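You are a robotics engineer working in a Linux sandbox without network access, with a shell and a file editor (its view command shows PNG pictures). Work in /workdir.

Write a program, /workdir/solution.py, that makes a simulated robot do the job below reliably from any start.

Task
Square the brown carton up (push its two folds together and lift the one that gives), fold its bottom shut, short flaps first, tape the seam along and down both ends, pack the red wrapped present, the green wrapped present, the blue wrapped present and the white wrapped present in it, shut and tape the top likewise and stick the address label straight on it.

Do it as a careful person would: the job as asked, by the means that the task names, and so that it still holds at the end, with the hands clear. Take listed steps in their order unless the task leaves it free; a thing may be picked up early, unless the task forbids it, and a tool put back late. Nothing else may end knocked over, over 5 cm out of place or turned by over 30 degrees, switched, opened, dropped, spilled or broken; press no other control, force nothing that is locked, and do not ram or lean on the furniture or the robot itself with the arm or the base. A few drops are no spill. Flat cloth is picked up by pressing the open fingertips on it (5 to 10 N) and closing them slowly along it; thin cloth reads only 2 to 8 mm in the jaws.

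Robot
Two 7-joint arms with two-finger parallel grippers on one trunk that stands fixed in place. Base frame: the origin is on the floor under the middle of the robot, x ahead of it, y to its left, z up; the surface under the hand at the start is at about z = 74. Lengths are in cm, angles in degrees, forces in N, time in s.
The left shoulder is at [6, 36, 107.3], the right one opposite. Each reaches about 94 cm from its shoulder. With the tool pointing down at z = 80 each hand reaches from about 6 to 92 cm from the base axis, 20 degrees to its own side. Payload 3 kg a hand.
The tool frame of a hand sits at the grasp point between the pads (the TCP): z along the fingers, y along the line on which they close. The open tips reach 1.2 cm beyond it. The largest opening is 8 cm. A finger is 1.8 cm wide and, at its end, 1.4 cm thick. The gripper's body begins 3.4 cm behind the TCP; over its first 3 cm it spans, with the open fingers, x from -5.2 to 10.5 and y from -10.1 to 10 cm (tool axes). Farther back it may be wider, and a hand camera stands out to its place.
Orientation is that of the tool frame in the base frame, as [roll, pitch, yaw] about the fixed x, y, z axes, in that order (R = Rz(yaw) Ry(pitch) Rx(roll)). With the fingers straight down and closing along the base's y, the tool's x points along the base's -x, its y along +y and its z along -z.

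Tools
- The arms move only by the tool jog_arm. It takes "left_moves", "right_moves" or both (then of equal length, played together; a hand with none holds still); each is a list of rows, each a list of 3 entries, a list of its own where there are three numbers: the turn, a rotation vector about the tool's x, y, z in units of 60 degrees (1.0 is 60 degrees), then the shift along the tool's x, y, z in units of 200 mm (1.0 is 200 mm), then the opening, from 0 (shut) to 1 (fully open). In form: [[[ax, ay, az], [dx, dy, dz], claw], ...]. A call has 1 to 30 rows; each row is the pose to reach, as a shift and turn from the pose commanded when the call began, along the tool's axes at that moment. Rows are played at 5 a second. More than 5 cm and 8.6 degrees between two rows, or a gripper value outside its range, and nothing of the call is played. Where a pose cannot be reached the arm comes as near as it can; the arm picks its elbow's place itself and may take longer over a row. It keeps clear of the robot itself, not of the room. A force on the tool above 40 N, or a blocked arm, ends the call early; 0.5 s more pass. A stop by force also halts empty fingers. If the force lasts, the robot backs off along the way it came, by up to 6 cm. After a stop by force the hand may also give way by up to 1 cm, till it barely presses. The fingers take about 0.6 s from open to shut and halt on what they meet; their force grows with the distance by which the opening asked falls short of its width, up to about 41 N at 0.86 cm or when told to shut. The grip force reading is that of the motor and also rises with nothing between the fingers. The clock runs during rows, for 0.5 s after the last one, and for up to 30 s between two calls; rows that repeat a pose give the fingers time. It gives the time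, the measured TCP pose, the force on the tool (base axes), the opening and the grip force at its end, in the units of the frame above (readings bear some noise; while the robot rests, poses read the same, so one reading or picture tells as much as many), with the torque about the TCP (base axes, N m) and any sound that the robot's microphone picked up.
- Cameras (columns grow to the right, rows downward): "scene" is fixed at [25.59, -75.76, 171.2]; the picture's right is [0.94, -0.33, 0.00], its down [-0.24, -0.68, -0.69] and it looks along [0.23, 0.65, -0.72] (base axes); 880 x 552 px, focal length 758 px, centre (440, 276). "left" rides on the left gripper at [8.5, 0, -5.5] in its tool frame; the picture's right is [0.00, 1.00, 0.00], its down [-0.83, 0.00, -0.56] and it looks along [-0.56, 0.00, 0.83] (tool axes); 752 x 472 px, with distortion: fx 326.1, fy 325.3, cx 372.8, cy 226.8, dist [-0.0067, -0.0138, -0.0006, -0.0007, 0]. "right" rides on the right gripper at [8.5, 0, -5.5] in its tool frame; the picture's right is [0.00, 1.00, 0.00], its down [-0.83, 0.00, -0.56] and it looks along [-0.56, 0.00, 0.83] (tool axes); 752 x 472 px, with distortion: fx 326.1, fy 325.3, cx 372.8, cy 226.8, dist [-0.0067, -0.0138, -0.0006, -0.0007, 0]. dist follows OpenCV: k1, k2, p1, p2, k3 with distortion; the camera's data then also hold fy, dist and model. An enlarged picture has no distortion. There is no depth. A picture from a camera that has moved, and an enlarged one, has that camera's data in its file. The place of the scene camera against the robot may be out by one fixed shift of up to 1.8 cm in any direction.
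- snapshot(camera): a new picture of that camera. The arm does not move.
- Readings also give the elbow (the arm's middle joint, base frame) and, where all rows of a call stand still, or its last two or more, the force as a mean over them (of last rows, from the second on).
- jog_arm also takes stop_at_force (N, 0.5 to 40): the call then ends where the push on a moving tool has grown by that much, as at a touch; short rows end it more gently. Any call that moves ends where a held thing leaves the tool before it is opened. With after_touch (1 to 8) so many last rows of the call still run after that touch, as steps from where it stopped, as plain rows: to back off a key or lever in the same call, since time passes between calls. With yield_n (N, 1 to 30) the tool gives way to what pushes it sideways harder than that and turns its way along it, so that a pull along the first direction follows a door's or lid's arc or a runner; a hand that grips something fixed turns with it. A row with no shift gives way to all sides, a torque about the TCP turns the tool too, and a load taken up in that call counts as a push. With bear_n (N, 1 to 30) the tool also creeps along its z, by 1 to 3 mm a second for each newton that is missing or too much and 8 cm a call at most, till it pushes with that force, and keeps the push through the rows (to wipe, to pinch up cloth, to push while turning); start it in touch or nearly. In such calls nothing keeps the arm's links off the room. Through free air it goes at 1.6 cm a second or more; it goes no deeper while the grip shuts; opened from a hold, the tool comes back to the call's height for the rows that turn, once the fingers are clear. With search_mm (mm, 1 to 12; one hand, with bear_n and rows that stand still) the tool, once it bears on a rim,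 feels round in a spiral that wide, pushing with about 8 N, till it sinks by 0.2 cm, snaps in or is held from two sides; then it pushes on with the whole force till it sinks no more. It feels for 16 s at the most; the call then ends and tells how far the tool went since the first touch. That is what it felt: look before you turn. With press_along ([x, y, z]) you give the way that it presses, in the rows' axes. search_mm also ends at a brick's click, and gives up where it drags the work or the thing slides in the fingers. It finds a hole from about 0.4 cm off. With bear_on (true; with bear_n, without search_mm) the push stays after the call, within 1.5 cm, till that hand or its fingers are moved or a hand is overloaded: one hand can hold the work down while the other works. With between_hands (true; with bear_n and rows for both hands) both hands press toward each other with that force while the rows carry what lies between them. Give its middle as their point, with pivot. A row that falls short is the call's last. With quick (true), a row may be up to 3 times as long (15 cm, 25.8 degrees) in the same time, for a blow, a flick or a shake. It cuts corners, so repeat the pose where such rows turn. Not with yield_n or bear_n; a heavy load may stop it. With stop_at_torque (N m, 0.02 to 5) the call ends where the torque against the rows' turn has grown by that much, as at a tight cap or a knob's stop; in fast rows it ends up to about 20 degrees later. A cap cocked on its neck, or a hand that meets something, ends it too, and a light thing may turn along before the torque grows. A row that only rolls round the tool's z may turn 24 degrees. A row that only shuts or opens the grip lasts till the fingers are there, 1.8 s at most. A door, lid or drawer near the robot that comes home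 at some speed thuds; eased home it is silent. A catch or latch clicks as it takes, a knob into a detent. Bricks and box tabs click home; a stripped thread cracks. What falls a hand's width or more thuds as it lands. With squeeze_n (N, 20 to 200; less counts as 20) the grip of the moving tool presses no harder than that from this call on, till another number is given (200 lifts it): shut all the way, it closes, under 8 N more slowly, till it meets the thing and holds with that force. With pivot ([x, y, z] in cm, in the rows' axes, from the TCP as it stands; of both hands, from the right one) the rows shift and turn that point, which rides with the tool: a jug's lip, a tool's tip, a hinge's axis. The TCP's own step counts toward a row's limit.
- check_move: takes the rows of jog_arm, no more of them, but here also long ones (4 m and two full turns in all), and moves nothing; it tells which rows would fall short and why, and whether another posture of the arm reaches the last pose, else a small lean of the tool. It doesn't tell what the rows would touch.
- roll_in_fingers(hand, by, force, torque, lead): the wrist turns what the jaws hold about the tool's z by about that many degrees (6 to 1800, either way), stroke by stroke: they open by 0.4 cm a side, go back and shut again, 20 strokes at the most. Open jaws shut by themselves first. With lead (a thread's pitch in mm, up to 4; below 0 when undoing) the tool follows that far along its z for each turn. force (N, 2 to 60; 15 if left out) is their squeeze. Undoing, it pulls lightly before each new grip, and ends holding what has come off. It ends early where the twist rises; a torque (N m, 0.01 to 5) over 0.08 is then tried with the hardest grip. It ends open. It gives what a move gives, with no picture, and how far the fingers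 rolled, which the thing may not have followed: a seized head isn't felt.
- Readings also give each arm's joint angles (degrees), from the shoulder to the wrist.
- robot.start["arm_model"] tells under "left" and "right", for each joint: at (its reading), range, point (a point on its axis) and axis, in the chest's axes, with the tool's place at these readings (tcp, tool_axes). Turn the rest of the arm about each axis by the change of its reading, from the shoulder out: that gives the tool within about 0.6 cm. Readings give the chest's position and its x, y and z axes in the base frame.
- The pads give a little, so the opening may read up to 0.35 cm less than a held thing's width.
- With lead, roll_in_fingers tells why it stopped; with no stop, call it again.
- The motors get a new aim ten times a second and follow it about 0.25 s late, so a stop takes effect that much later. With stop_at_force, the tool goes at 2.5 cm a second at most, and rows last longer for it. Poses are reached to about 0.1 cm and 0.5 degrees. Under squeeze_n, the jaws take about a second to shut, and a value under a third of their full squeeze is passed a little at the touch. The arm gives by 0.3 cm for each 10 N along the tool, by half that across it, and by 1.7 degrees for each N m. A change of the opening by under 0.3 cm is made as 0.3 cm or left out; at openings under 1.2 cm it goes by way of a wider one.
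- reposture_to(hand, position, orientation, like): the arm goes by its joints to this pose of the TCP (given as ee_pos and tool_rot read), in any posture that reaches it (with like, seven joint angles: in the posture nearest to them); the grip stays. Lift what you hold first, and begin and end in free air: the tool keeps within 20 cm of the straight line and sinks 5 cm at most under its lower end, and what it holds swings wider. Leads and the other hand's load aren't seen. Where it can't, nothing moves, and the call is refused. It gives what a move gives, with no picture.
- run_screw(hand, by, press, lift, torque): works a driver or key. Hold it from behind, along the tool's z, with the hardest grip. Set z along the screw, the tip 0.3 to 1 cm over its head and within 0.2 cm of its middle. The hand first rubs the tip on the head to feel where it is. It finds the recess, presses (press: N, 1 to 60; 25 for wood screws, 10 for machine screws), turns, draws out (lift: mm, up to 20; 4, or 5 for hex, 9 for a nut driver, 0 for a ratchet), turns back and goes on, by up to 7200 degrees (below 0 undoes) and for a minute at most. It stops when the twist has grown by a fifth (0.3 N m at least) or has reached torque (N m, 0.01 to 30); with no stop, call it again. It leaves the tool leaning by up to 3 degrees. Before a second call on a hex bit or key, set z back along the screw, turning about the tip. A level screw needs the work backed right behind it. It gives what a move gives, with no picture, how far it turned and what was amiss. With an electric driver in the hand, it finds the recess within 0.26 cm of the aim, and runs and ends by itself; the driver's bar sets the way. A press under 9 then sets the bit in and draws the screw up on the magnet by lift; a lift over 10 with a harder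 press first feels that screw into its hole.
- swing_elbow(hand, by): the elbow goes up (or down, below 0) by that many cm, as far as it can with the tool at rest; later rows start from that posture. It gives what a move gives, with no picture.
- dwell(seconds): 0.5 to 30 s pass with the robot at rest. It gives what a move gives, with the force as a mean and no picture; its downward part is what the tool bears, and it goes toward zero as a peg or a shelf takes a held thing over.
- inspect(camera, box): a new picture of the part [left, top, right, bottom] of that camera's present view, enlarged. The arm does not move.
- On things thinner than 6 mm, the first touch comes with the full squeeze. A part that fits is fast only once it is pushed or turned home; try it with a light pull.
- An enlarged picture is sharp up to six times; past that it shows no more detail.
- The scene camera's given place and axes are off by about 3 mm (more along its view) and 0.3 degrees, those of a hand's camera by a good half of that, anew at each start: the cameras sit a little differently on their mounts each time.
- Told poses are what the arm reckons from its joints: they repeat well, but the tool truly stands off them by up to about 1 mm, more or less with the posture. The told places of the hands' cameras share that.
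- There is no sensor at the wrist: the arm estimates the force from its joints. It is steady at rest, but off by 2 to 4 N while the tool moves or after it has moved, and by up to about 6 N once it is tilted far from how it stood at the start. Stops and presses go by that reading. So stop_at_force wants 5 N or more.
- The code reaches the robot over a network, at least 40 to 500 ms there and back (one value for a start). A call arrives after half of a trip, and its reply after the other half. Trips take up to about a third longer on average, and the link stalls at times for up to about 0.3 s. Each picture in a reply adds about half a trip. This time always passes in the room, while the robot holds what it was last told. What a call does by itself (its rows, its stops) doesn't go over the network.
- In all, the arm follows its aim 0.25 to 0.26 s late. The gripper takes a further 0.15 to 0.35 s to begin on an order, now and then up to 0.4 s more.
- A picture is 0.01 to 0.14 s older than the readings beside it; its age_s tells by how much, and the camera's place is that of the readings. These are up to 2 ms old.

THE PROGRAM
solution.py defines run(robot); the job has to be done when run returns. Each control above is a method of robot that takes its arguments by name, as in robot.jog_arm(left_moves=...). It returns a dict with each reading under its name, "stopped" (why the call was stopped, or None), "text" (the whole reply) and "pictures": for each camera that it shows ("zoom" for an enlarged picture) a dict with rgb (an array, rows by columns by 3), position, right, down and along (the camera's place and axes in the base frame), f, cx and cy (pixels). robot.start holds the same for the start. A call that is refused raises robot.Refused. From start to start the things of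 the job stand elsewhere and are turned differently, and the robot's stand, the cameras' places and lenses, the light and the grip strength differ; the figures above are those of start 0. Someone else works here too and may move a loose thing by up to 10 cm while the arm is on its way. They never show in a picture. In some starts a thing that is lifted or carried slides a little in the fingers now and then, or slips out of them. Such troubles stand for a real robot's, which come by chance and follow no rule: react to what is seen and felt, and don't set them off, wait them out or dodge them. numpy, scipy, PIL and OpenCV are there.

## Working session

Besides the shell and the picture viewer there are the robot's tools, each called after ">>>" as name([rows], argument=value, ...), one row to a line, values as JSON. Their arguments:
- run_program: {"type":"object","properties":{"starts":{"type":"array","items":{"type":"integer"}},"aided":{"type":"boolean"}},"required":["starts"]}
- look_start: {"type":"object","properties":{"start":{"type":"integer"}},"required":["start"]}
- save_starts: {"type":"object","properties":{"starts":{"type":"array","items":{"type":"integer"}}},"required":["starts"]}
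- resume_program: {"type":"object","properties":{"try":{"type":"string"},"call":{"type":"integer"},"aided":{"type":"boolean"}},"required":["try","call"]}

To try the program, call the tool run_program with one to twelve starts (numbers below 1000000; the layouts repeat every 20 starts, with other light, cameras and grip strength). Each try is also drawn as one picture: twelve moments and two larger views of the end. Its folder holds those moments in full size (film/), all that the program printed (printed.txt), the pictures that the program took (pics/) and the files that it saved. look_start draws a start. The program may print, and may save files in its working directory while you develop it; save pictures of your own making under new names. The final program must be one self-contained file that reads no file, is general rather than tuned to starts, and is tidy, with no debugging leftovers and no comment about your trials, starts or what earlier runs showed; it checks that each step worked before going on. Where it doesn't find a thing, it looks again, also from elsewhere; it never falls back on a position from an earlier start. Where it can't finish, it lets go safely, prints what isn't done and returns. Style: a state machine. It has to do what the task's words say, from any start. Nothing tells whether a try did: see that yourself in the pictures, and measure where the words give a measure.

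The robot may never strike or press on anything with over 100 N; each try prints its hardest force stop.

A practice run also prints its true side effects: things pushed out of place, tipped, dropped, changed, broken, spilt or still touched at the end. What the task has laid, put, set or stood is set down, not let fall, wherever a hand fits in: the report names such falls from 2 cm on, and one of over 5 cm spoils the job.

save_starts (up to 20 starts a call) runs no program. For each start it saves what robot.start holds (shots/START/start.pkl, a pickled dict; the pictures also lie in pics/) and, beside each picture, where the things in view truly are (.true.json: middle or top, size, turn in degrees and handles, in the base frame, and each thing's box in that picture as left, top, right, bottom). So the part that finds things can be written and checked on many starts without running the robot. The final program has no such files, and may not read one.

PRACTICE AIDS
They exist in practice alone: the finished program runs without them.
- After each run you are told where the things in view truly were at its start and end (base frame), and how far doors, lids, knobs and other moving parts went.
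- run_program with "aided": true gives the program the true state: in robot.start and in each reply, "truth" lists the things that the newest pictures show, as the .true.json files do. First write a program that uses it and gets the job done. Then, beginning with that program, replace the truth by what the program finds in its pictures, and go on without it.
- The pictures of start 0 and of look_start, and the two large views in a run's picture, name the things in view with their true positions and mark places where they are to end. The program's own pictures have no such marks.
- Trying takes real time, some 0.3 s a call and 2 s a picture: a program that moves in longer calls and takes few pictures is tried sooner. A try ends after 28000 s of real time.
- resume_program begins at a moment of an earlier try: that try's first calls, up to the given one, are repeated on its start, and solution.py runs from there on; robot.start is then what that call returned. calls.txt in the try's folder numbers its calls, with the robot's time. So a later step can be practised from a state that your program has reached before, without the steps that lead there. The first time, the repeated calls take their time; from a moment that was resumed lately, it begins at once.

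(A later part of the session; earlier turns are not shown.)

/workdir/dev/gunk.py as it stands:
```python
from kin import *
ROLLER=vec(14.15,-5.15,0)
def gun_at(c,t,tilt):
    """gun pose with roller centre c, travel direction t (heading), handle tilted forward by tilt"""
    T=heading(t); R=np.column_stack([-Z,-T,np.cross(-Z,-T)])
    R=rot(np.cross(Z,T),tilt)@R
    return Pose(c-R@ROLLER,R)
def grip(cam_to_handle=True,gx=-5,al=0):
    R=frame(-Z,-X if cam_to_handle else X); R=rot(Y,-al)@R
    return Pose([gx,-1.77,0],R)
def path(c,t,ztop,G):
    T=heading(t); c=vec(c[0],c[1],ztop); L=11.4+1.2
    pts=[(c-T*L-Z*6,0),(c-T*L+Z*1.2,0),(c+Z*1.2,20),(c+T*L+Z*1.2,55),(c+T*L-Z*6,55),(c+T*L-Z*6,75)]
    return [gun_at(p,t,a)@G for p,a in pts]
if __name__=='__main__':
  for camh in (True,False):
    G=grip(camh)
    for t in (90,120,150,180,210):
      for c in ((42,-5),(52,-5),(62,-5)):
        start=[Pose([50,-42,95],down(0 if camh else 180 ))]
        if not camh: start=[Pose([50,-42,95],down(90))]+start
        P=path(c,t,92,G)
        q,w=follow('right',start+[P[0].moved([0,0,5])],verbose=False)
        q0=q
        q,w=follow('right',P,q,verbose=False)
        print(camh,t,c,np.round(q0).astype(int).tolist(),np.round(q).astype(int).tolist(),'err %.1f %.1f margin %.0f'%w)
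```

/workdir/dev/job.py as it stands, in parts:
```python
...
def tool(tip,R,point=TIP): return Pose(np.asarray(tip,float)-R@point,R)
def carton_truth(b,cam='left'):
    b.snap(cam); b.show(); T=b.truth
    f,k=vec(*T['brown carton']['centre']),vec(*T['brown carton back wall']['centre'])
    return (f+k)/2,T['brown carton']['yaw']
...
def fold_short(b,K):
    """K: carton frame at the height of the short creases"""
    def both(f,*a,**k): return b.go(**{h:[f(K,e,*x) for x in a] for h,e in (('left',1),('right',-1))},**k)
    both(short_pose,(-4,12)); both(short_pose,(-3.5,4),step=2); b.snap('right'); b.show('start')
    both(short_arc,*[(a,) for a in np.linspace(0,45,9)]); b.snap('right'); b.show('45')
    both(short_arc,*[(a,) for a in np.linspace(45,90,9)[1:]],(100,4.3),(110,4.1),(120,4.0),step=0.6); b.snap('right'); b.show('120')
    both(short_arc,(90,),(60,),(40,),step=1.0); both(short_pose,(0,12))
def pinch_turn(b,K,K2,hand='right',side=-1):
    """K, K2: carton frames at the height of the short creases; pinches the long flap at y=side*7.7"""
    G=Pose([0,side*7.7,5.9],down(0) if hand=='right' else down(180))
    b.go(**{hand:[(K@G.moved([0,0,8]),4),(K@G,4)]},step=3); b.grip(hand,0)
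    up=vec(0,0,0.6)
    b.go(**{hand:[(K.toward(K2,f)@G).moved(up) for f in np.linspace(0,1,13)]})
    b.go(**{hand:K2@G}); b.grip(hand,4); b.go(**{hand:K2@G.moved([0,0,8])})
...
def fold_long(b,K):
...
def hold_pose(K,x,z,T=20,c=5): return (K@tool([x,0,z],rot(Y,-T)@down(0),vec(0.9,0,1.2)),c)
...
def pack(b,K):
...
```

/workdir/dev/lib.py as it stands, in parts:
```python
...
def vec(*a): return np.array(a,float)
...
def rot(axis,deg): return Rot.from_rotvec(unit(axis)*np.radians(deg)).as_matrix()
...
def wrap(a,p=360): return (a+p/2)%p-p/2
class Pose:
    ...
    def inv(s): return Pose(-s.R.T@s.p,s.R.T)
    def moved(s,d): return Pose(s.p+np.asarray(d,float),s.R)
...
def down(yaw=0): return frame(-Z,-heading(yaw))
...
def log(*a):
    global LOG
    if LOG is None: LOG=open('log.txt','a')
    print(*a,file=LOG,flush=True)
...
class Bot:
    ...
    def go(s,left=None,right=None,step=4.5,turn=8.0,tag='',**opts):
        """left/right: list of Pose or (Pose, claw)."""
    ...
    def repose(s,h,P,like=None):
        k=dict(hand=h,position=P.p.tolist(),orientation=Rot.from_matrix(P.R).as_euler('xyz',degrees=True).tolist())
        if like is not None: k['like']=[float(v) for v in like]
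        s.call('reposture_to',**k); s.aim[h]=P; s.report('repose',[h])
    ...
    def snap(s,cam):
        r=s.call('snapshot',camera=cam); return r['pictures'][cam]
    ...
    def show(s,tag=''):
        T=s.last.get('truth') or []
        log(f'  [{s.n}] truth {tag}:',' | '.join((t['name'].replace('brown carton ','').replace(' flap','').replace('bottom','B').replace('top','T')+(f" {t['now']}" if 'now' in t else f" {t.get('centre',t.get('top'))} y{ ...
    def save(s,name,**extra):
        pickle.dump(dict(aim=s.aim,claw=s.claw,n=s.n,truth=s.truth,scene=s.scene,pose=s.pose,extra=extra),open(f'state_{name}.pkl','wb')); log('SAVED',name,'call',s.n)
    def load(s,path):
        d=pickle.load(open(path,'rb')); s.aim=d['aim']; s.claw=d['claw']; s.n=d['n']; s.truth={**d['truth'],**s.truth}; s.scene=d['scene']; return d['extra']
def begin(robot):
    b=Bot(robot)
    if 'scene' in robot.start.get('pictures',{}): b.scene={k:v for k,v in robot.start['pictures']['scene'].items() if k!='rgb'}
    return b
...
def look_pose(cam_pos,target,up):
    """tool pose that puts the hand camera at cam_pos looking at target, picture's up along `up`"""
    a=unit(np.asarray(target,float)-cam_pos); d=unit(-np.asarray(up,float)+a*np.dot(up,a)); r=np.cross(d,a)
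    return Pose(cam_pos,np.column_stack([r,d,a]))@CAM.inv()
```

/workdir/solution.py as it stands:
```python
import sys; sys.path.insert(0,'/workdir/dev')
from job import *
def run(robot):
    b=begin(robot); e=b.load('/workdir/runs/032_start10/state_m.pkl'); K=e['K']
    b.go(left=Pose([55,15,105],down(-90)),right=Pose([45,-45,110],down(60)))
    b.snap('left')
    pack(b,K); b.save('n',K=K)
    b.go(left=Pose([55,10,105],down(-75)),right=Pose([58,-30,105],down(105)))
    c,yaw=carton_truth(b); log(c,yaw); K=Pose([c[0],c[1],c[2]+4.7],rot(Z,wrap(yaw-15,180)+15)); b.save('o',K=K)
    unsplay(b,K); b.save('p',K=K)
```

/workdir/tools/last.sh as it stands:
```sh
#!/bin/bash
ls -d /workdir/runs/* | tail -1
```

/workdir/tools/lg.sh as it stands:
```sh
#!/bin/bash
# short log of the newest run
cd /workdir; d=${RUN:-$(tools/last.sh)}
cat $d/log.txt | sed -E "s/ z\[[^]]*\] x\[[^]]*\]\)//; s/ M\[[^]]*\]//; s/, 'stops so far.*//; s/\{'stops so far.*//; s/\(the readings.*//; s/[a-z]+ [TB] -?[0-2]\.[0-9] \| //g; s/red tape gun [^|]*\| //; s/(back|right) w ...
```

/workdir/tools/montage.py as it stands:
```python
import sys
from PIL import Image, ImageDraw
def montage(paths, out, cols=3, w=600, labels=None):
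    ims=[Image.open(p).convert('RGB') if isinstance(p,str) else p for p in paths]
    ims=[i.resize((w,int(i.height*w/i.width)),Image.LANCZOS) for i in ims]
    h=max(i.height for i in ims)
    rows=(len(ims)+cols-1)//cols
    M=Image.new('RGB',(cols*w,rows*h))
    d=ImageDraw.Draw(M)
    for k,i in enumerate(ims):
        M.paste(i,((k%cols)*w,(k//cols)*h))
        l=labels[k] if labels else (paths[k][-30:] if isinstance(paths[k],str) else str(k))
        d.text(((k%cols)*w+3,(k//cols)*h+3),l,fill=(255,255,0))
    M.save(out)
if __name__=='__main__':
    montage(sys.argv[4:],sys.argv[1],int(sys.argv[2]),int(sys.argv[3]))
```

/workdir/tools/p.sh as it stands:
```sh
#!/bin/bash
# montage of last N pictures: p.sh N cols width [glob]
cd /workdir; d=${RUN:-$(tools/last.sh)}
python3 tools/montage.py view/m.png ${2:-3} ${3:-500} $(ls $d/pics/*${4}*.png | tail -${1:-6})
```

>>> resume_program(try="032_start10", call=175, aided=true)

```text
start 10: the program ran to its end; ended at 394 s after 69 calls; force stops 1, the hardest at 60 N; side effects: none; picture: runs/033_start10/film.png
truly, at the start (base frame, cm): brown carton middle [61.5, -6.0, 74.2], turned -90.0 degrees; wrapped present middle [60.8, 24.4, 76.5], turned -83.0 degrees; brown carton inside top [57.0, -6.0, 81.8], turned -90.0 degrees; wrapped present middle [61.4, 14.4, 76.7], turned -90.0 degrees; wrapped present middle [52.4, 23.8, 76.2], turned -88.0 degrees; wrapped present middle [53.0, 13.8, 76.4], turned -81.0 degrees; address label middle [75.4, 19.5, 81.5], turned -90.0 degrees; brown carton back bottom flap middle [52.6, -21.0, 75.1], turned to 0.0 degrees (shut 90.0, open 0.0); brown carton front bottom flap middle [52.6, -6.0, 74.2], turned to 0.0 degrees (shut 90.0, open 0.0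); brown carton right bottom flap middle [53.0, -24.5, 74.4], turned to -0.0 degrees (shut 90.0, open 0.0); brown carton left bottom flap middle [53.0, -2.5, 74.8], turned to 0.0 degrees (shut 90.0, open 0.0); brown carton back wall middle [61.5, -21.0, 75.1], turned to 178.0 degrees (shut 90.0, open 0.0); present board middle [56.9, 19.1, 74.4], turned -86.0 degrees; brown carton right wall middle [61.5, -24.5, 74.4], turned to 2.0 degrees (shut 90.0, open 0.0); brown carton left wall middle [61.5, -2.5, 74.8], turned to 2.0 degrees (shut 90.0, open 0.0); brown carton back top flap middle [70.4, -21.0, 75.1], turned to 0.0 degrees (shut 90.0, open 0.0)
truly, at the end (base frame, cm): brown carton middle [54.4, -2.0, 79.2], turned 14.0 degrees; wrapped present middle [55.8, -5.6, 76.2], turned -75.0 degrees; wrapped present middle [55.7, -5.8, 79.7], turned -74.0 degrees; address label middle [75.4, 19.5, 81.5], turned -90.0 degrees; brown carton back top flap middle [58.5, -16.3, 88.1], turned to 7.4 degrees (shut 90.0, open 0.0); brown carton front top flap middle [54.6, -2.5, 88.1], turned to 7.6 degrees (shut 90.0, open 0.0); brown carton back wall middle [58.7, -16.8, 79.3], turned to 92.3 degrees (shut 90.0, open 0.0); brown carton right top flap middle [67.3, -6.7, 87.7], turned to 1.1 degrees (shut 90.0, open 0.0); brown carton left top flap middle [45.6, -12.1, 87.7], turned to -0.7 degrees (shut 90.0, open 0.0); brown carton back bottom flap middle [57.7, -13.1, 74.2], turned to 89.9 degrees (shut 90.0, open 0.0); brown carton front bottom flap middle [55.4, -5.7, 74.2], turned to 89.9 degrees (shut 90.0, open 0.0); brown carton left wall middle [45.7, -12.1, 79.3], turned to 87.7 degrees (shut 90.0, open 0.0); present board middle [56.9, 19.1, 74.4], turned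 -86.0 degrees; brown carton right wall middle [67.4, -6.7, 79.3], turned to 87.7 degrees (shut 90.0, open 0.0); brown carton left bottom flap middle [49.4, -11.0, 74.6], turned to 89.7 degrees (shut 90.0, open 0.0); red tape gun middle [63.3, -43.1, 76.9], turned 9.0 degrees
truly, parts that move: brown carton back bottom flap turns from 90 (shut) to 0 (open) degrees: 0 at the start, 0 to 90 on the way, 89.9 at the end; brown carton front bottom flap turns from 90 (shut) to 0 (open) degrees: 0 at the start, 0 to 90 on the way, 89.9 at the end; brown carton right bottom flap turns from 90 (shut) to 0 (open) degrees: -0 at the start, -0 to 89.7 on the way, 89.7 at the end; brown carton left bottom flap turns from 90 (shut) to 0 (open) degrees: 0 at the start, 0 to 89.7 on the way, 89.7 at the end; brown carton back wall turns from 90 (shut) to 0 (open) degrees: 178 at the start, 92.2 to 178 on the way, 92.3 at the end; brown carton right wall turns from 90 (shut) to 0 (open) degrees: 2 at the start, 2 to 87.8 on the way, 87.7 at the end; brown carton left wall turns from 90 (shut) to 0 (open) degrees: 2 at the start, 2 to 87.8 on the way, 87.7 at the end; brown carton back top flap turns from 90 (shut) to 0 (open) degrees: 0 at the start, -123.6 to 49.2 on the way, 7.4 at the end
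```

```bash
cd /workdir; W=210 tools/lg.sh | sed -E 's/ q\[.*//; s/left wall [0-9.]* \| //; s/[a-z]+ B [0-9.]* \| //g' | grep -v grip; tools/p.sh 20 4 470 | head; ls runs/033_start10/pics/*.png | wc -l
```

```text
    l P([54.98,15.22,104.85] err [-0.02,0.22,-0.15] 0.7 F[-1.5,-0.3,1.7] o0.0 g25.0
    r P([45.07,-45.06,110.03] err [0.07,-0.06,0.03] 0.2 F[0.2,-1.0,-0.2] o0.0 g23.8
    l P([60.71,26.09,99.42] err [0.1,0.1,-0.18] 0.9 F[-0.4,1.3,2.8] o6.16 g0.0
    l P([60.79,25.8,80.37] err [0.18,-0.19,-0.23] 0.9 F[-0.1,0.9,1.7] o6.16 g0.1
    l P([60.83,25.89,77.44] err [0.22,-0.1,-0.16] 0.9 F[0.7,0.2,1.8] o6.16 g0.1
    l P([60.82,25.85,77.41] err [0.21,-0.14,-0.19] 0.9 F[1.3,0.5,1.7] o4.41 g20.3
    l P([60.65,26.11,99.36] err [0.04,0.12,-0.24] 0.9 F[-0.1,1.1,-1.1] o4.41 g20.7
    l P([56.52,-8.86,99.11] err [-0.15,0.1,0.11] 0.8 F[-1.2,0.4,-1.6] o4.41 g19.9
    l P([56.54,-8.95,90.16] err [-0.13,0.01,0.16] 0.9 F[-0.6,-1.9,0.7] o4.41 g20.6
    l P([56.65,-9.05,78.35] err [-0.02,-0.09,0.15] 0.9 F[-1.4,2.0,1.8] o4.41 g20.0
  [186] truth in: back T -63.6 | front T -65.3 | C [54.4,-1.8,79.2] y15.0 t90
    l P([56.63,-9.06,78.33] err [-0.04,-0.1,0.13] 0.5 F[-1.5,2.1,2.1] o5.62 g0.1
    l P([56.34,-7.92,79.1] err [-0.02,-0.12,0.1] 0.8 F[0.1,-0.2,0.7] o1.95 g0.0
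    l P([56.23,-7.66,99.08] err [-0.13,0.14,0.08] 0.8 F[0.5,2.8,0.2] o1.95 g0.0
[(7.0,[-0.0,-3.5,76.0],-75.0,0),(5.0,[10.6,21.6,76.7],-90.0,0),(6.6,[4.4,33.0,76.2],-88.0,0),(5.6,[2.9,24.6,76.4],-83.0,0)]
  [190] truth : back T -63.5 | front T -65.3 | C [54.4,-1.9,79.3] y15.0 t90
    l P([61.39,13.46,99.91] err [-0.01,0.06,-0.09] 0.6 F[-1.1,0.6,-0.7] o6.83 g0.2
    l P([61.5,13.14,81.02] err [0.1,-0.26,0.02] 0.7 F[-0.6,1.3,2.1] o6.83 g0.1
    l P([61.55,13.2,78.08] err [0.15,-0.2,0.08] 1.1 F[-3.5,1.6,3.7] o6.83 g0.1
    l P([61.53,13.19,77.99] err [0.13,-0.21,-0.01] 0.9 F[1.5,1.7,4.3] o4.99 g19.5
    l P([61.37,13.43,99.87] err [-0.03,0.03,-0.13] 0.7 F[-0.8,2.1,-1.3] o4.99 g19.3
    l P([55.89,-6.79,99.07] err [-0.19,-0.05,0.07] 0.8 F[-0.7,2.3,0.8] o4.99 g19.2
    l P([55.98,-6.84,90.12] err [-0.1,-0.1,0.12] 0.9 F[-0.9,1.8,0.2] o4.99 g19.6
    l P([56.09,-6.79,78.31] err [0.01,-0.05,0.01] 0.9 F[0.3,0.9,0.1] o4.99 g19.5
  [199] truth in: back T -63.3 | front T -67.7 | C [54.4,-2.0,79.3] y14.0 t90
    l P([56.08,-6.8,78.33] err [0.0,-0.06,0.03] 0.9 F[0.4,0.7,1.0] o6.2 g0.0
    l P([55.92,-6.65,99.06] err [-0.16,0.09,0.06] 0.9 F[1.6,1.5,-0.2] o6.2 g0.0
[(7.0,[-0.4,-3.6,76.1],-76.0,0),(5.0,[-0.1,3.8,76.2],-75.0,0),(6.6,[4.4,33.0,76.2],-88.0,0),(5.6,[2.9,24.6,76.4],-83.0,0)]
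  [202] truth : back T -63.2 | front T -67.6 | C [54.4,-2.0,79.2] y14.0 t90
    l P([52.52,25.25,98.79] err [0.17,0.05,-0.21] 0.6 F[-1.9,-0.5,0.1] o5.89 g0.1
    l P([52.5,25.19,79.83] err [0.15,-0.01,-0.17] 0.7 F[-2.3,-0.3,2.1] o5.89 g0.1
    l P([52.51,25.11,76.76] err [0.16,-0.09,-0.24] 0.7 F[-2.6,1.4,0.1] o5.89 g0.1
    l P([52.5,25.11,76.79] err [0.15,-0.09,-0.21] 0.7 F[-1.9,2.2,-0.7] o4.02 g20.1
    l P([52.46,25.31,98.79] err [0.11,0.11,-0.21] 0.6 F[-2.5,-0.6,1.1] o4.02 g20.2
    l P([57.15,-11.21,99.14] err [-0.17,0.17,0.14] 0.8 F[-0.7,0.4,-0.3] o4.02 g20.0
    l P([57.18,-11.39,90.16] err [-0.14,-0.01,0.16] 0.7 F[0.0,0.3,-2.0] o4.02 g20.5
    l P([57.23,-11.39,80.62] err [-0.09,-0.01,0.12] 0.8 F[-0.9,3.4,0.3] o4.02 g20.6
  [211] truth in: back T -63.2 | C [54.4,-2.0,79.2] y14.0 t90
    l P([57.25,-11.39,80.64] err [-0.07,-0.01,0.14] 0.7 F[-0.4,3.1,0.8] o5.19 g0.1
    l P([57.14,-11.26,99.18] err [-0.18,0.12,0.18] 0.8 F[-0.7,0.9,-1.2] o5.19 g0.2
[(7.0,[-0.4,-3.6,76.0],-76.0,0),(5.0,[-0.1,3.8,76.3],-75.0,0),(6.6,[-0.1,-3.6,79.1],-75.0,0),(5.6,[2.9,24.6,76.4],-83.0,0)]
  [214] truth : back T -63.2 | front T -67.6 | C [54.4,-2.0,79.3] y14.0 t90
    l P([53.34,14.49,99.26] err [0.02,0.18,-0.14] 0.8 F[-0.9,-0.7,1.2] o6.51 g0.0
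    l P([53.39,14.3,80.26] err [0.07,-0.01,-0.14] 0.8 F[-2.1,0.7,1.4] o6.51 g0.0
    l P([53.39,14.26,77.34] err [0.07,-0.05,-0.06] 0.8 F[-0.8,-1.3,-0.6] o6.51 g0.2
    l P([53.41,14.26,77.29] err [0.09,-0.05,-0.11] 0.9 F[0.8,-1.0,-0.9] o4.6 g19.9
    l P([53.32,14.48,99.31] err [-0.0,0.17,-0.09] 0.8 F[-1.8,0.0,-0.8] o4.6 g20.8
    l P([55.92,-6.65,99.08] err [-0.16,0.09,0.08] 0.5 F[0.4,-1.3,0.9] o4.6 g20.9
    l P([55.98,-6.73,90.11] err [-0.1,0.01,0.11] 0.5 F[1.6,0.2,-0.7] o4.6 g19.9
    l P([56.03,-6.78,81.42] err [-0.05,-0.04,0.12] 0.5 F[-2.2,1.2,-0.2] o4.6 g20.7
  [223] truth in: back T -63.2 | front T -67.6 | C [54.4,-2.0,79.3] y14.0 t90
    l P([56.04,-6.77,81.44] err [-0.04,-0.03,0.14] 0.5 F[-2.1,1.3,0.4] o5.81 g0.0
    l P([55.91,-6.62,99.2] err [-0.17,0.12,0.2] 0.6 F[0.4,0.6,0.2] o5.81 g0.1
[(7.0,[-0.4,-3.6,76.1],-76.0,0),(5.0,[-0.1,3.8,76.2],-75.0,0),(6.6,[-0.1,-3.6,79.2],-75.0,0),(5.6,[-0.1,3.7,79.7],-74.0,0)]
  [226] truth : back T -63.1 | front T -67.5 | C [54.4,-2.0,79.2] y14.0 t90
SAVED n call 226
    l P([54.94,10.02,104.94] err [-0.06,0.02,-0.06] 0.6 F[-1.1,1.6,-0.2] o5.81 g0.0
    r P([57.91,-30.25,105.05] err [-0.09,-0.25,0.05] 0.3 F[2.4,0.0,0.2] o0.0 g24.4
  [228] truth : back T -63.1 | front T -67.5 | C [54.4,-2.0,79.2] y14.0 t90
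[56.5  -9.4  79.25] 14.0
SAVED o call 228
    l P([52.2,7.98,99.43] err [0.01,0.1,-0.03] 0.8 F[-1.8,-0.1,-0.7] o0.43 g0.0
    r P([60.83,-26.7,99.45] err [0.02,-0.02,-0.01] 0.2 F[0.7,-1.0,-1.9] o0.0 g24.7
    l P([52.44,7.21,86.83] err [0.08,0.02,-0.01] 0.5 F[-3.3,-1.5,0.3] o0.0 g18.1
    r P([60.64,-26.0,86.84] err [0.0,-0.01,0.0] 0.1 F[1.3,-1.3,-1.0] o0.0 g24.3
    l P([54.2,-0.26,91.8] err [-0.04,0.09,0.03] 0.6 F[-3.9,1.7,0.5] o0.0 g18.2
    r P([58.72,-18.54,91.83] err [-0.04,-0.09,0.06] 0.2 F[2.1,-2.6,-1.7] o0.0 g24.3
  [232] truth 0: C [54.4,-2.0,79.2] y14.0 t90
    l P([54.46,-1.42,91.31] err [-0.06,0.03,0.07] 0.6 F[-2.8,1.2,0.4] o0.0 g18.7
    r P([58.52,-17.41,91.37] err [0.04,-0.06,0.13] 0.2 F[1.8,-3.7,-1.2] o0.0 g24.7
  [234] truth 10: back T 9.0 | front T 9.5 | C [54.4,-2.0,79.2] y14.0 t90
    l P([52.77,5.44,92.26] err [-0.06,0.1,-0.02] 0.6 F[-2.5,-0.7,-0.5] o0.0 g18.0
    r P([60.1,-24.15,92.35] err [-0.07,-0.01,0.07] 0.2 F[1.1,1.8,-3.2] o0.0 g24.1
  [236] truth rest: back T -14.9 | front T -14.8 | C [54.4,-2.0,79.2] y14.0 t90
    l P([54.98,-3.48,90.72] err [-0.06,0.08,0.12] 0.6 F[-4.3,0.5,-0.4] o0.0 g18.3
    r P([57.95,-15.28,90.65] err [-0.01,-0.04,0.05] 0.2 F[2.3,-3.0,-1.2] o0.0 g24.2
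  [238] truth 30: back T 29.2 | front T 28.3 | C [54.4,-2.0,79.3] y14.0 t90
    l P([52.85,5.43,92.28] err [0.02,0.09,-0.0] 0.6 F[-4.3,-1.8,0.7] o0.0 g18.6
    r P([60.19,-24.11,92.35] err [0.02,0.03,0.07] 0.2 F[0.8,0.2,-1.4] o0.0 g24.6
  [240] truth rest: back T 5.7 | front T 4.4 | C [54.4,-2.0,79.2] y14.0 t90
    l P([55.59,-5.84,89.83] err [-0.03,0.03,0.18] 0.5 F[-4.0,2.8,-1.3] o0.0 g18.0
    r P([57.33,-12.99,89.75] err [-0.05,-0.06,0.1] 0.3 F[2.0,-5.3,-1.0] o0.0 g24.6
  [242] truth 50: back T 49.2 | front T 48.7 | C [54.4,-2.0,79.2] y14.0 t90
    l P([52.86,5.42,92.27] err [0.03,0.08,-0.01] 0.6 F[-1.0,-0.6,0.0] o0.0 g18.6
    r P([60.14,-24.12,92.32] err [-0.03,0.02,0.04] 0.2 F[2.7,-1.1,-3.0] o0.0 g24.6
  [244] truth rest: back T 7.4 | front T 7.6 | C [54.4,-2.0,79.2] y14.0 t90
SAVED p call 244
18
```

View /workdir/view/m.png

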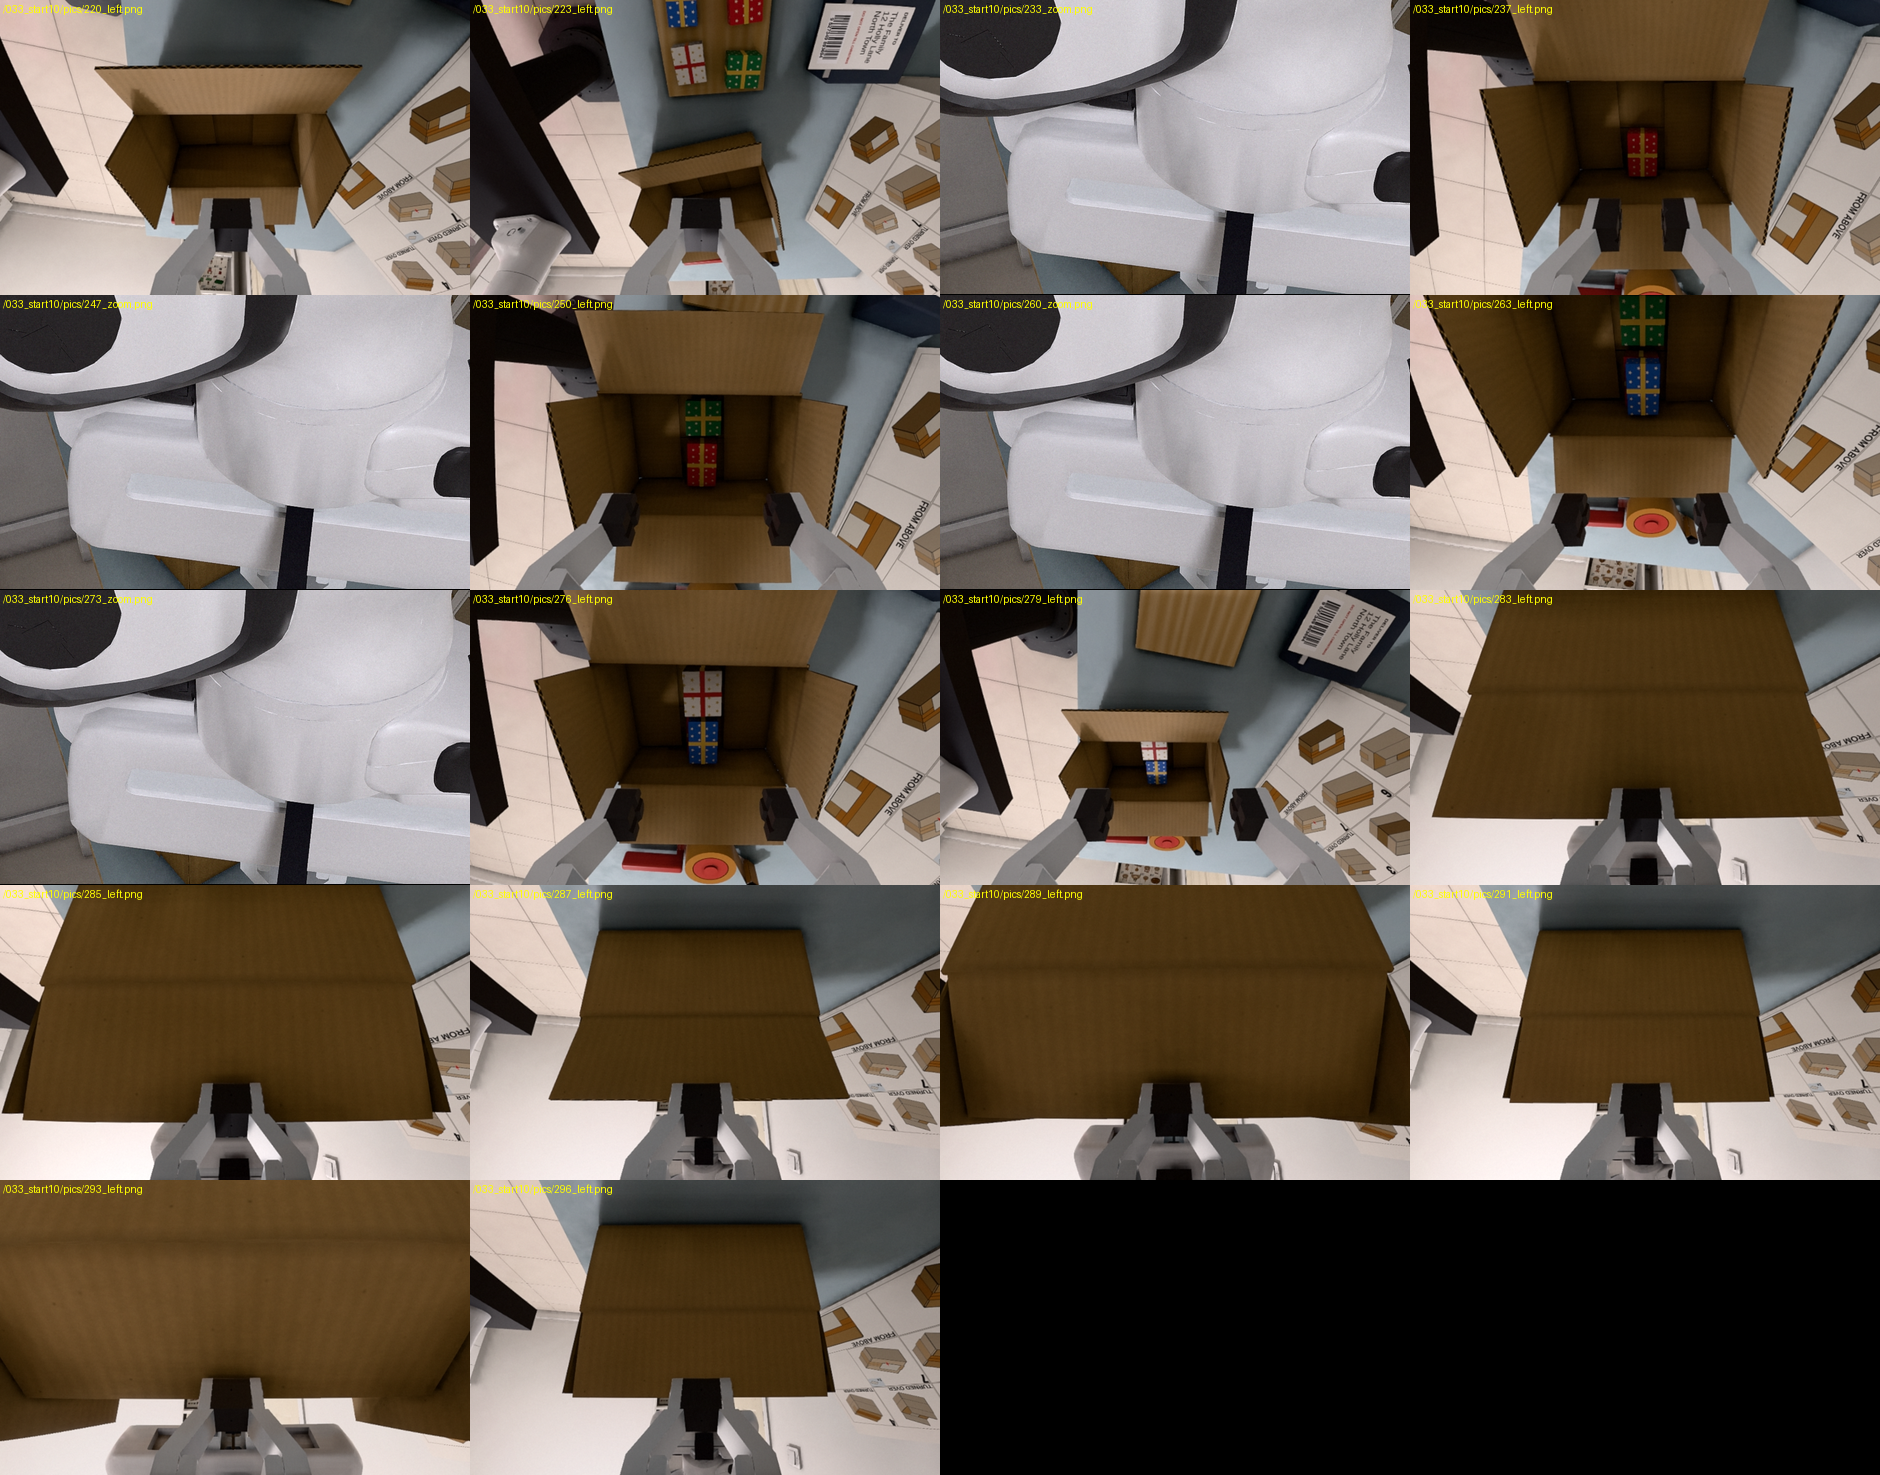

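```bash
cd /workdir
for r in 023 025 026 027 028; do echo "== $r"; cat runs/${r}_start10/solution.py | tail -n +4; done
```

```text
== 023
    b=begin(robot); b.load('/workdir/runs/009_start10/state_d.pkl')
    stand_up(b,vec(56.6,-12.1,87.9),0,(57,-11),-90)
    b.grip('left',4); b.go(left=b.aim['left'].moved([0,0,10]))
    b.go(left=Pose([58,0,115],down(-30)),right=Pose([50,-35,110],down(0)))
    c,yaw=carton_truth(b); log(c,yaw); b.save('b')
    K=Pose([c[0],c[1],91.3],rot(Z,wrap(yaw-90,180)+90))
    fold_short(b,K); b.go(left=Pose([55,15,112],down(-45)))
    c,yaw=carton_truth(b); log(c,yaw); K=Pose([c[0],c[1],91.3],rot(Z,wrap(yaw-90,180)+90)); b.save('c',K=K)
    K2=Pose([57,-11,91.3],rot(Z,15))
    pinch_turn(b,K,K2); c,yaw=carton_truth(b); log(c,yaw); b.save('d',K=K2)
    fold_long(b,K2); b.save('e',K=K2)
== 025
    b=begin(robot); K=b.load('/workdir/runs/023_start10/state_d.pkl')['K']
    fold_long(b,K); b.save('e',K=K)
    b.go(right=Pose([50,-42,105],down(0)),left=hold_pose(K,-8,10))
    c,yaw=carton_truth(b); log(c,yaw); K=Pose([c[0],c[1],91.3],rot(Z,wrap(yaw-15,180)+15))
    b.go(left=[hold_pose(K,-8,5),hold_pose(K,-8,1.2)],step=1); b.go(left=hold_pose(K,-8,0.4),step=0.2); b.snap('left'); b.show('held')
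    b.snap('right'); t=b.truth['red tape gun']
    W=Pose(t['centre'],rot(Z,t['yaw'])); G=gun_grip(True,-5); P=W@G
    b.go(right=[(P.moved([0,0,8]),6),(P,6)],step=3); b.grip('right',0)
    b.go(right=P.moved([0,0,28]),step=3)
    gun=lambda x,z,tilt: K@gun_at(vec(x,0,z),180,tilt)@G
    b.go(right=[gun(14.5,6,0).moved([-3,-16,0]),gun(14.5,6,0)]); b.go(right=gun(14,-4.5,0),step=2); b.watch(K@vec(10,0,0),18)
    b.save('f',K=K,G=G,W=W)
== 026
    b=begin(robot); e=b.load('/workdir/runs/025_start10/state_f.pkl'); G=e['G']
    K=Pose([56.6,-9.25,91.9],rot(Z,14))
    gun=lambda x,z,tilt: K@gun_at(vec(x,0,z),180,tilt)@G
    b.go(right=gun(13.6,-5,0),step=1); b.wait(0.5)
    for x in (12.8,12.5,12.2,11.9): b.go(right=gun(x,-5,0),step=0.3)
    b.go(right=gun(12.0,-0.3,0),step=0.5)
    b.go(right=[gun(11.4+0.8*np.cos(a),0.8*np.sin(a),0) for a in np.radians([15,30,45,60,75,90])])
    b.go(right=gun(7,0.8,0),step=0.5); b.snap('left'); b.show()
    b.go(right=gun(2,0.8,0),step=0.5); b.snap('left'); b.show(); b.save('g',K=K,G=G,W=e['W'])
    b.go(left=b.aim['left'].moved([0,0,6]),step=1); b.snap('left'); b.show()
    b.go(left=look_pose(K@vec(10,20,16),K@vec(6,0,0),-Z)); b.snap('left'); b.show()
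== 027
    b=begin(robot); e=b.load('/workdir/runs/026_start10/state_g.pkl'); G=e['G']; K=e['K']
    gun=lambda x,z,tilt: K@gun_at(vec(x,0,z),180,tilt)@G
    b.go(left=b.aim['left'].moved([0,0,6]),step=1)
    b.go(left=[look_pose(K@vec(5,22,16),K@vec(0,0,0),-Z)])
    for x,t in ((-2,10),(-6,20),(-9,30),(-11.4,40)): b.go(right=gun(x,0.8,t),step=0.7)
    b.snap('left')
    hold=lambda z: (K@tool([5,4.5,z],rot(X,-25)@down(-90),vec(0.9,0,1.2)),5)
    b.go(left=[hold(6),hold(1)]); b.go(left=hold(-0.5),step=0.3); b.save('h',**e)
    b.go(right=[gun(-11.4-0.9*np.cos(a),0.9*np.sin(a),t) for a,t in zip(np.radians([75,60,45,30,15,0]),np.linspace(42,52,6))])
    for z in (-1,-2,-3,-4,-5): b.go(right=gun(-11.95,z,52),step=0.5)
    b.snap('left'); b.watch(K@vec(-11,0,-3),14); b.save('i',**e)
    for t,x in ((45,-11.95),(38,-11.95),(30,-12.3),(20,-12.8)): b.go(right=gun(x,-5,t))
    b.go(right=gun(-18,-5,30),step=1); b.go(right=gun(-18,6,30).moved([3,-18,0]),step=2)
    b.go(left=hold(10)); b.watch(K@vec(-5,0,-3),16)
    b.go(left=look_pose(K@vec(-24,8,10),K@vec(-11,0,-3),-Z)); b.snap('left')
== 028
    b=begin(robot); e=b.load('/workdir/runs/027_start10/state_i.pkl'); G=e['G']; K=e['K']; W=e['W']
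    b.aim=dict(b.pose); b.n=136
    P=W@G
    b.go(right=P.moved([0,0,25])); b.go(right=P.moved([0,0,2])); b.go(right=P,step=0.5); b.grip('right',6); b.go(right=P.moved([0,0,22]))
    b.snap('left')
    b.go(left=Pose([50,10,112],down(0)))
    b.go(right=[Pose([60,-25,108],down(0)),Pose([68,-15,106],down(100)),look_pose(K@vec(24,-8,12),K@vec(11,0,-2),-Z)]); b.snap('right'); b.zoom('right',[226,130,526,320])
    b.go(right=Pose([60,-30,108],down(90))); b.go(right=Pose([45,-45,105],down(0))); b.watch(K@vec(0,0,-3),17)
    b.save('j',**e)
```

```bash
cd /workdir; cat >> dev/job.py <<'EOF'
def hold_down(b,K,x=-8):
    """K at the short creases"""
    at=lambda a: hold_pose(K,x,0.35+6.2*np.cos(np.radians(a))+0.2,c=2*(7.7-6.2*np.sin(np.radians(a))))
    b.go(left=hold_pose(K,x,10,c=7.2)); b.go(left=at(35),step=1.5)
    b.go(left=[at(a) for a in np.linspace(35,90,12)[1:]]+[hold_pose(K,x,0.35,c=3)]); b.snap('left'); b.show('held')
def tape(b,K,W):
    """K at the top surface"""
    G=gun_grip(True,-5); P=W@G
    b.go(right=[(P.moved([0,0,12]),6)]); b.go(right=(P,6),step=1.5); b.grip('right',0,squeeze_n=200)
    b.go(right=P.moved([0,0,28]),step=3)
    gun=lambda x,z,tilt: K@gun_at(vec(x,0,z),180,tilt)@G
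    def where(): log('   roller',np.round(K.inv()@(b.pose['right']@G.inv()@vec(14.15,-5.15,0)),2))
    b.go(right=[gun(14.5,8,0).moved([-3,-16,0]),gun(14.5,8,0)]); b.go(right=gun(14,-5,0),step=2); where()
    b.go(right=gun(11.9,-5,0),step=0.3); where()
    b.go(right=gun(11.9,-0.3,0),step=0.5); where()
    b.go(right=[gun(11.3+0.65*np.cos(a),0.75*np.sin(a),0) for a in np.radians([15,30,45,60,75,90])]+[gun(2,0.75,0)],step=0.6); where()
    b.go(left=b.aim['left'].moved([0,0,6]),step=1)
    b.go(left=[look_pose(K@vec(5,22,16),K@vec(0,0,0),-Z)])
    b.go(right=[gun(x,0.75,t) for x,t in ((-2,10),(-6,20),(-9,30),(-11.4,40))],step=0.7); where()
    b.snap('left'); b.show()
    hold=lambda z: (K@tool([5,4.5,z],rot(X,-25)@down(-90),vec(0.9,0,1.2)),5)
    b.go(left=[hold(6),hold(1)]); b.go(left=hold(-0.5),step=0.3)
    b.go(right=[gun(-11.4-0.8*np.cos(a),0.8*np.sin(a),t) for a,t in zip(np.radians([75,60,45,30,15,0]),np.linspace(42,52,6))]+[gun(-11.9,-1,52),gun(-11.9,-5,52)],step=0.5); where()
    b.go(right=[gun(-11.9,-5,t) for t in (48,44,40,36)]); where()
    b.go(right=[gun(-12.3,-5,30),gun(-18,-5,30)],step=1); b.go(right=gun(-18,8,30).moved([3,-18,0]),step=2)
    b.go(left=hold(10))
    b.go(right=P.moved([0,0,25])); b.go(right=P.moved([0,0,2]),step=3); b.go(right=P,step=0.5); b.grip('right',6); b.go(right=P.moved([0,0,22]))
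def normal(b,l,r):
    b.repose('left',l,[0,10,20,115,0,55,15+np.degrees(np.arctan2(-l.R[1,0],-l.R[0,0]))]); b.repose('right',r,[0,10,0,115,0,55,np.degrees(np.arctan2(r.R[1,0],-r.R[0,0]))])
EOF
cat > solution.py <<'EOF'
import sys; sys.path.insert(0,'/workdir/dev')
from job import *
def run(robot):
    b=begin(robot); e=b.load('/workdir/runs/033_start10/state_p.pkl'); K=e['K']
    def find(H):
        c,yaw=carton_truth(b); log(c,yaw); return Pose([c[0],c[1],83.95],rot(Z,wrap(yaw-H,180)+H))
    b.go(left=Pose([55,15,105],down(-60)),right=Pose([55,-30,105],down(15)))
    K2=Pose([57,-11,83.95],rot(Z,90))
    pinch_turn(b,K,K2); b.go(right=Pose([55,-35,105],down(0))); K=find(90); b.save('q',K=K)
    fold_short(b,K); b.go(left=Pose([55,15,105],down(-45))); K=find(90); b.save('r',K=K)
    K2=Pose([57,-11,83.95],rot(Z,15))
    pinch_turn(b,K,K2); K=find(15); b.save('s',K=K)
    fold_long(b,K); b.go(right=Pose([50,-42,105],down(0)),left=hold_pose(K,-8,12)); K=find(15); b.save('t',K=K)
    hold_down(b,K); K=find(15); b.snap('right'); t=b.truth['red tape gun']; W=Pose(t['centre'],rot(Z,t['yaw'])); b.save('u',K=K,W=W)
    tape(b,K.moved([0,0,0.6]),W)
    b.go(left=look_pose(K@vec(-24,8,14),K@vec(-11,0,-3),-Z)); b.snap('left'); K=find(15); b.save('v',K=K)
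EOF
```

```text
(no output)
```

>>> resume_program(try="033_start10", call=244, aided=true)

```text
start 10: the program ran to its end; ended at 540 s after 78 calls; force stops 5, the hardest at 53 N; side effects: present red on the floor; present green on the floor; present blue on the floor; present white on the floor; picture: runs/034_start10/film.png
truly, at the start (base frame, cm): brown carton middle [61.5, -6.0, 74.2], turned -90.0 degrees; wrapped present middle [60.8, 24.4, 76.5], turned -83.0 degrees; brown carton inside top [57.0, -6.0, 81.8], turned -90.0 degrees; wrapped present middle [61.4, 14.4, 76.7], turned -90.0 degrees; wrapped present middle [52.4, 23.8, 76.2], turned -88.0 degrees; wrapped present middle [53.0, 13.8, 76.4], turned -81.0 degrees; address label middle [75.4, 19.5, 81.5], turned -90.0 degrees; brown carton back bottom flap middle [52.6, -21.0, 75.1], turned to 0.0 degrees (shut 90.0, open 0.0); brown carton front bottom flap middle [52.6, -6.0, 74.2], turned to 0.0 degrees (shut 90.0, open 0.0); brown carton right bottom flap middle [53.0, -24.5, 74.4], turned to -0.0 degrees (shut 90.0, open 0.0); brown carton left bottom flap middle [53.0, -2.5, 74.8], turned to 0.0 degrees (shut 90.0, open 0.0); brown carton back wall middle [61.5, -21.0, 75.1], turned to 178.0 degrees (shut 90.0, open 0.0); present board middle [56.9, 19.1, 74.4], turned -86.0 degrees; brown carton right wall middle [61.5, -24.5, 74.4], turned to 2.0 degrees (shut 90.0, open 0.0); brown carton left wall middle [61.5, -2.5, 74.8], turned to 2.0 degrees (shut 90.0, open 0.0); brown carton back top flap middle [70.4, -21.0, 75.1], turned to 0.0 degrees (shut 90.0, open 0.0)
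truly, at the end (base frame, cm): address label middle [75.4, 19.5, 81.5], turned -90.0 degrees; red tape gun middle [63.8, -43.2, 76.9], turned 9.0 degrees; present board middle [56.9, 19.1, 74.4], turned -86.0 degrees
truly, parts that move: brown carton back bottom flap turns from 90 (shut) to 0 (open) degrees: 0 at the start, 0 to 89.9 on the way, 89.9 at the end; brown carton front bottom flap turns from 90 (shut) to 0 (open) degrees: 0 at the start, 0 to 89.9 on the way, 89.9 at the end; brown carton right bottom flap turns from 90 (shut) to 0 (open) degrees: -0 at the start, -0 to 89.7 on the way, 89.7 at the end; brown carton left bottom flap turns from 90 (shut) to 0 (open) degrees: 0 at the start, 0 to 89.7 on the way, 89.7 at the end; brown carton back wall turns from 90 (shut) to 0 (open) degrees: 178 at the start, 92.3 to 178 on the way, 92.3 at the end; brown carton right wall turns from 90 (shut) to 0 (open) degrees: 2 at the start, 2 to 87.7 on the way, 87.7 at the end; brown carton left wall turns from 90 (shut) to 0 (open) degrees: 2 at the start, 2 to 87.8 on the way, 87.7 at the end; brown carton back top flap turns from 90 (shut) to 0 (open) degrees: 0 at the start, -63.6 to 79 on the way, 28.1 at the end
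```

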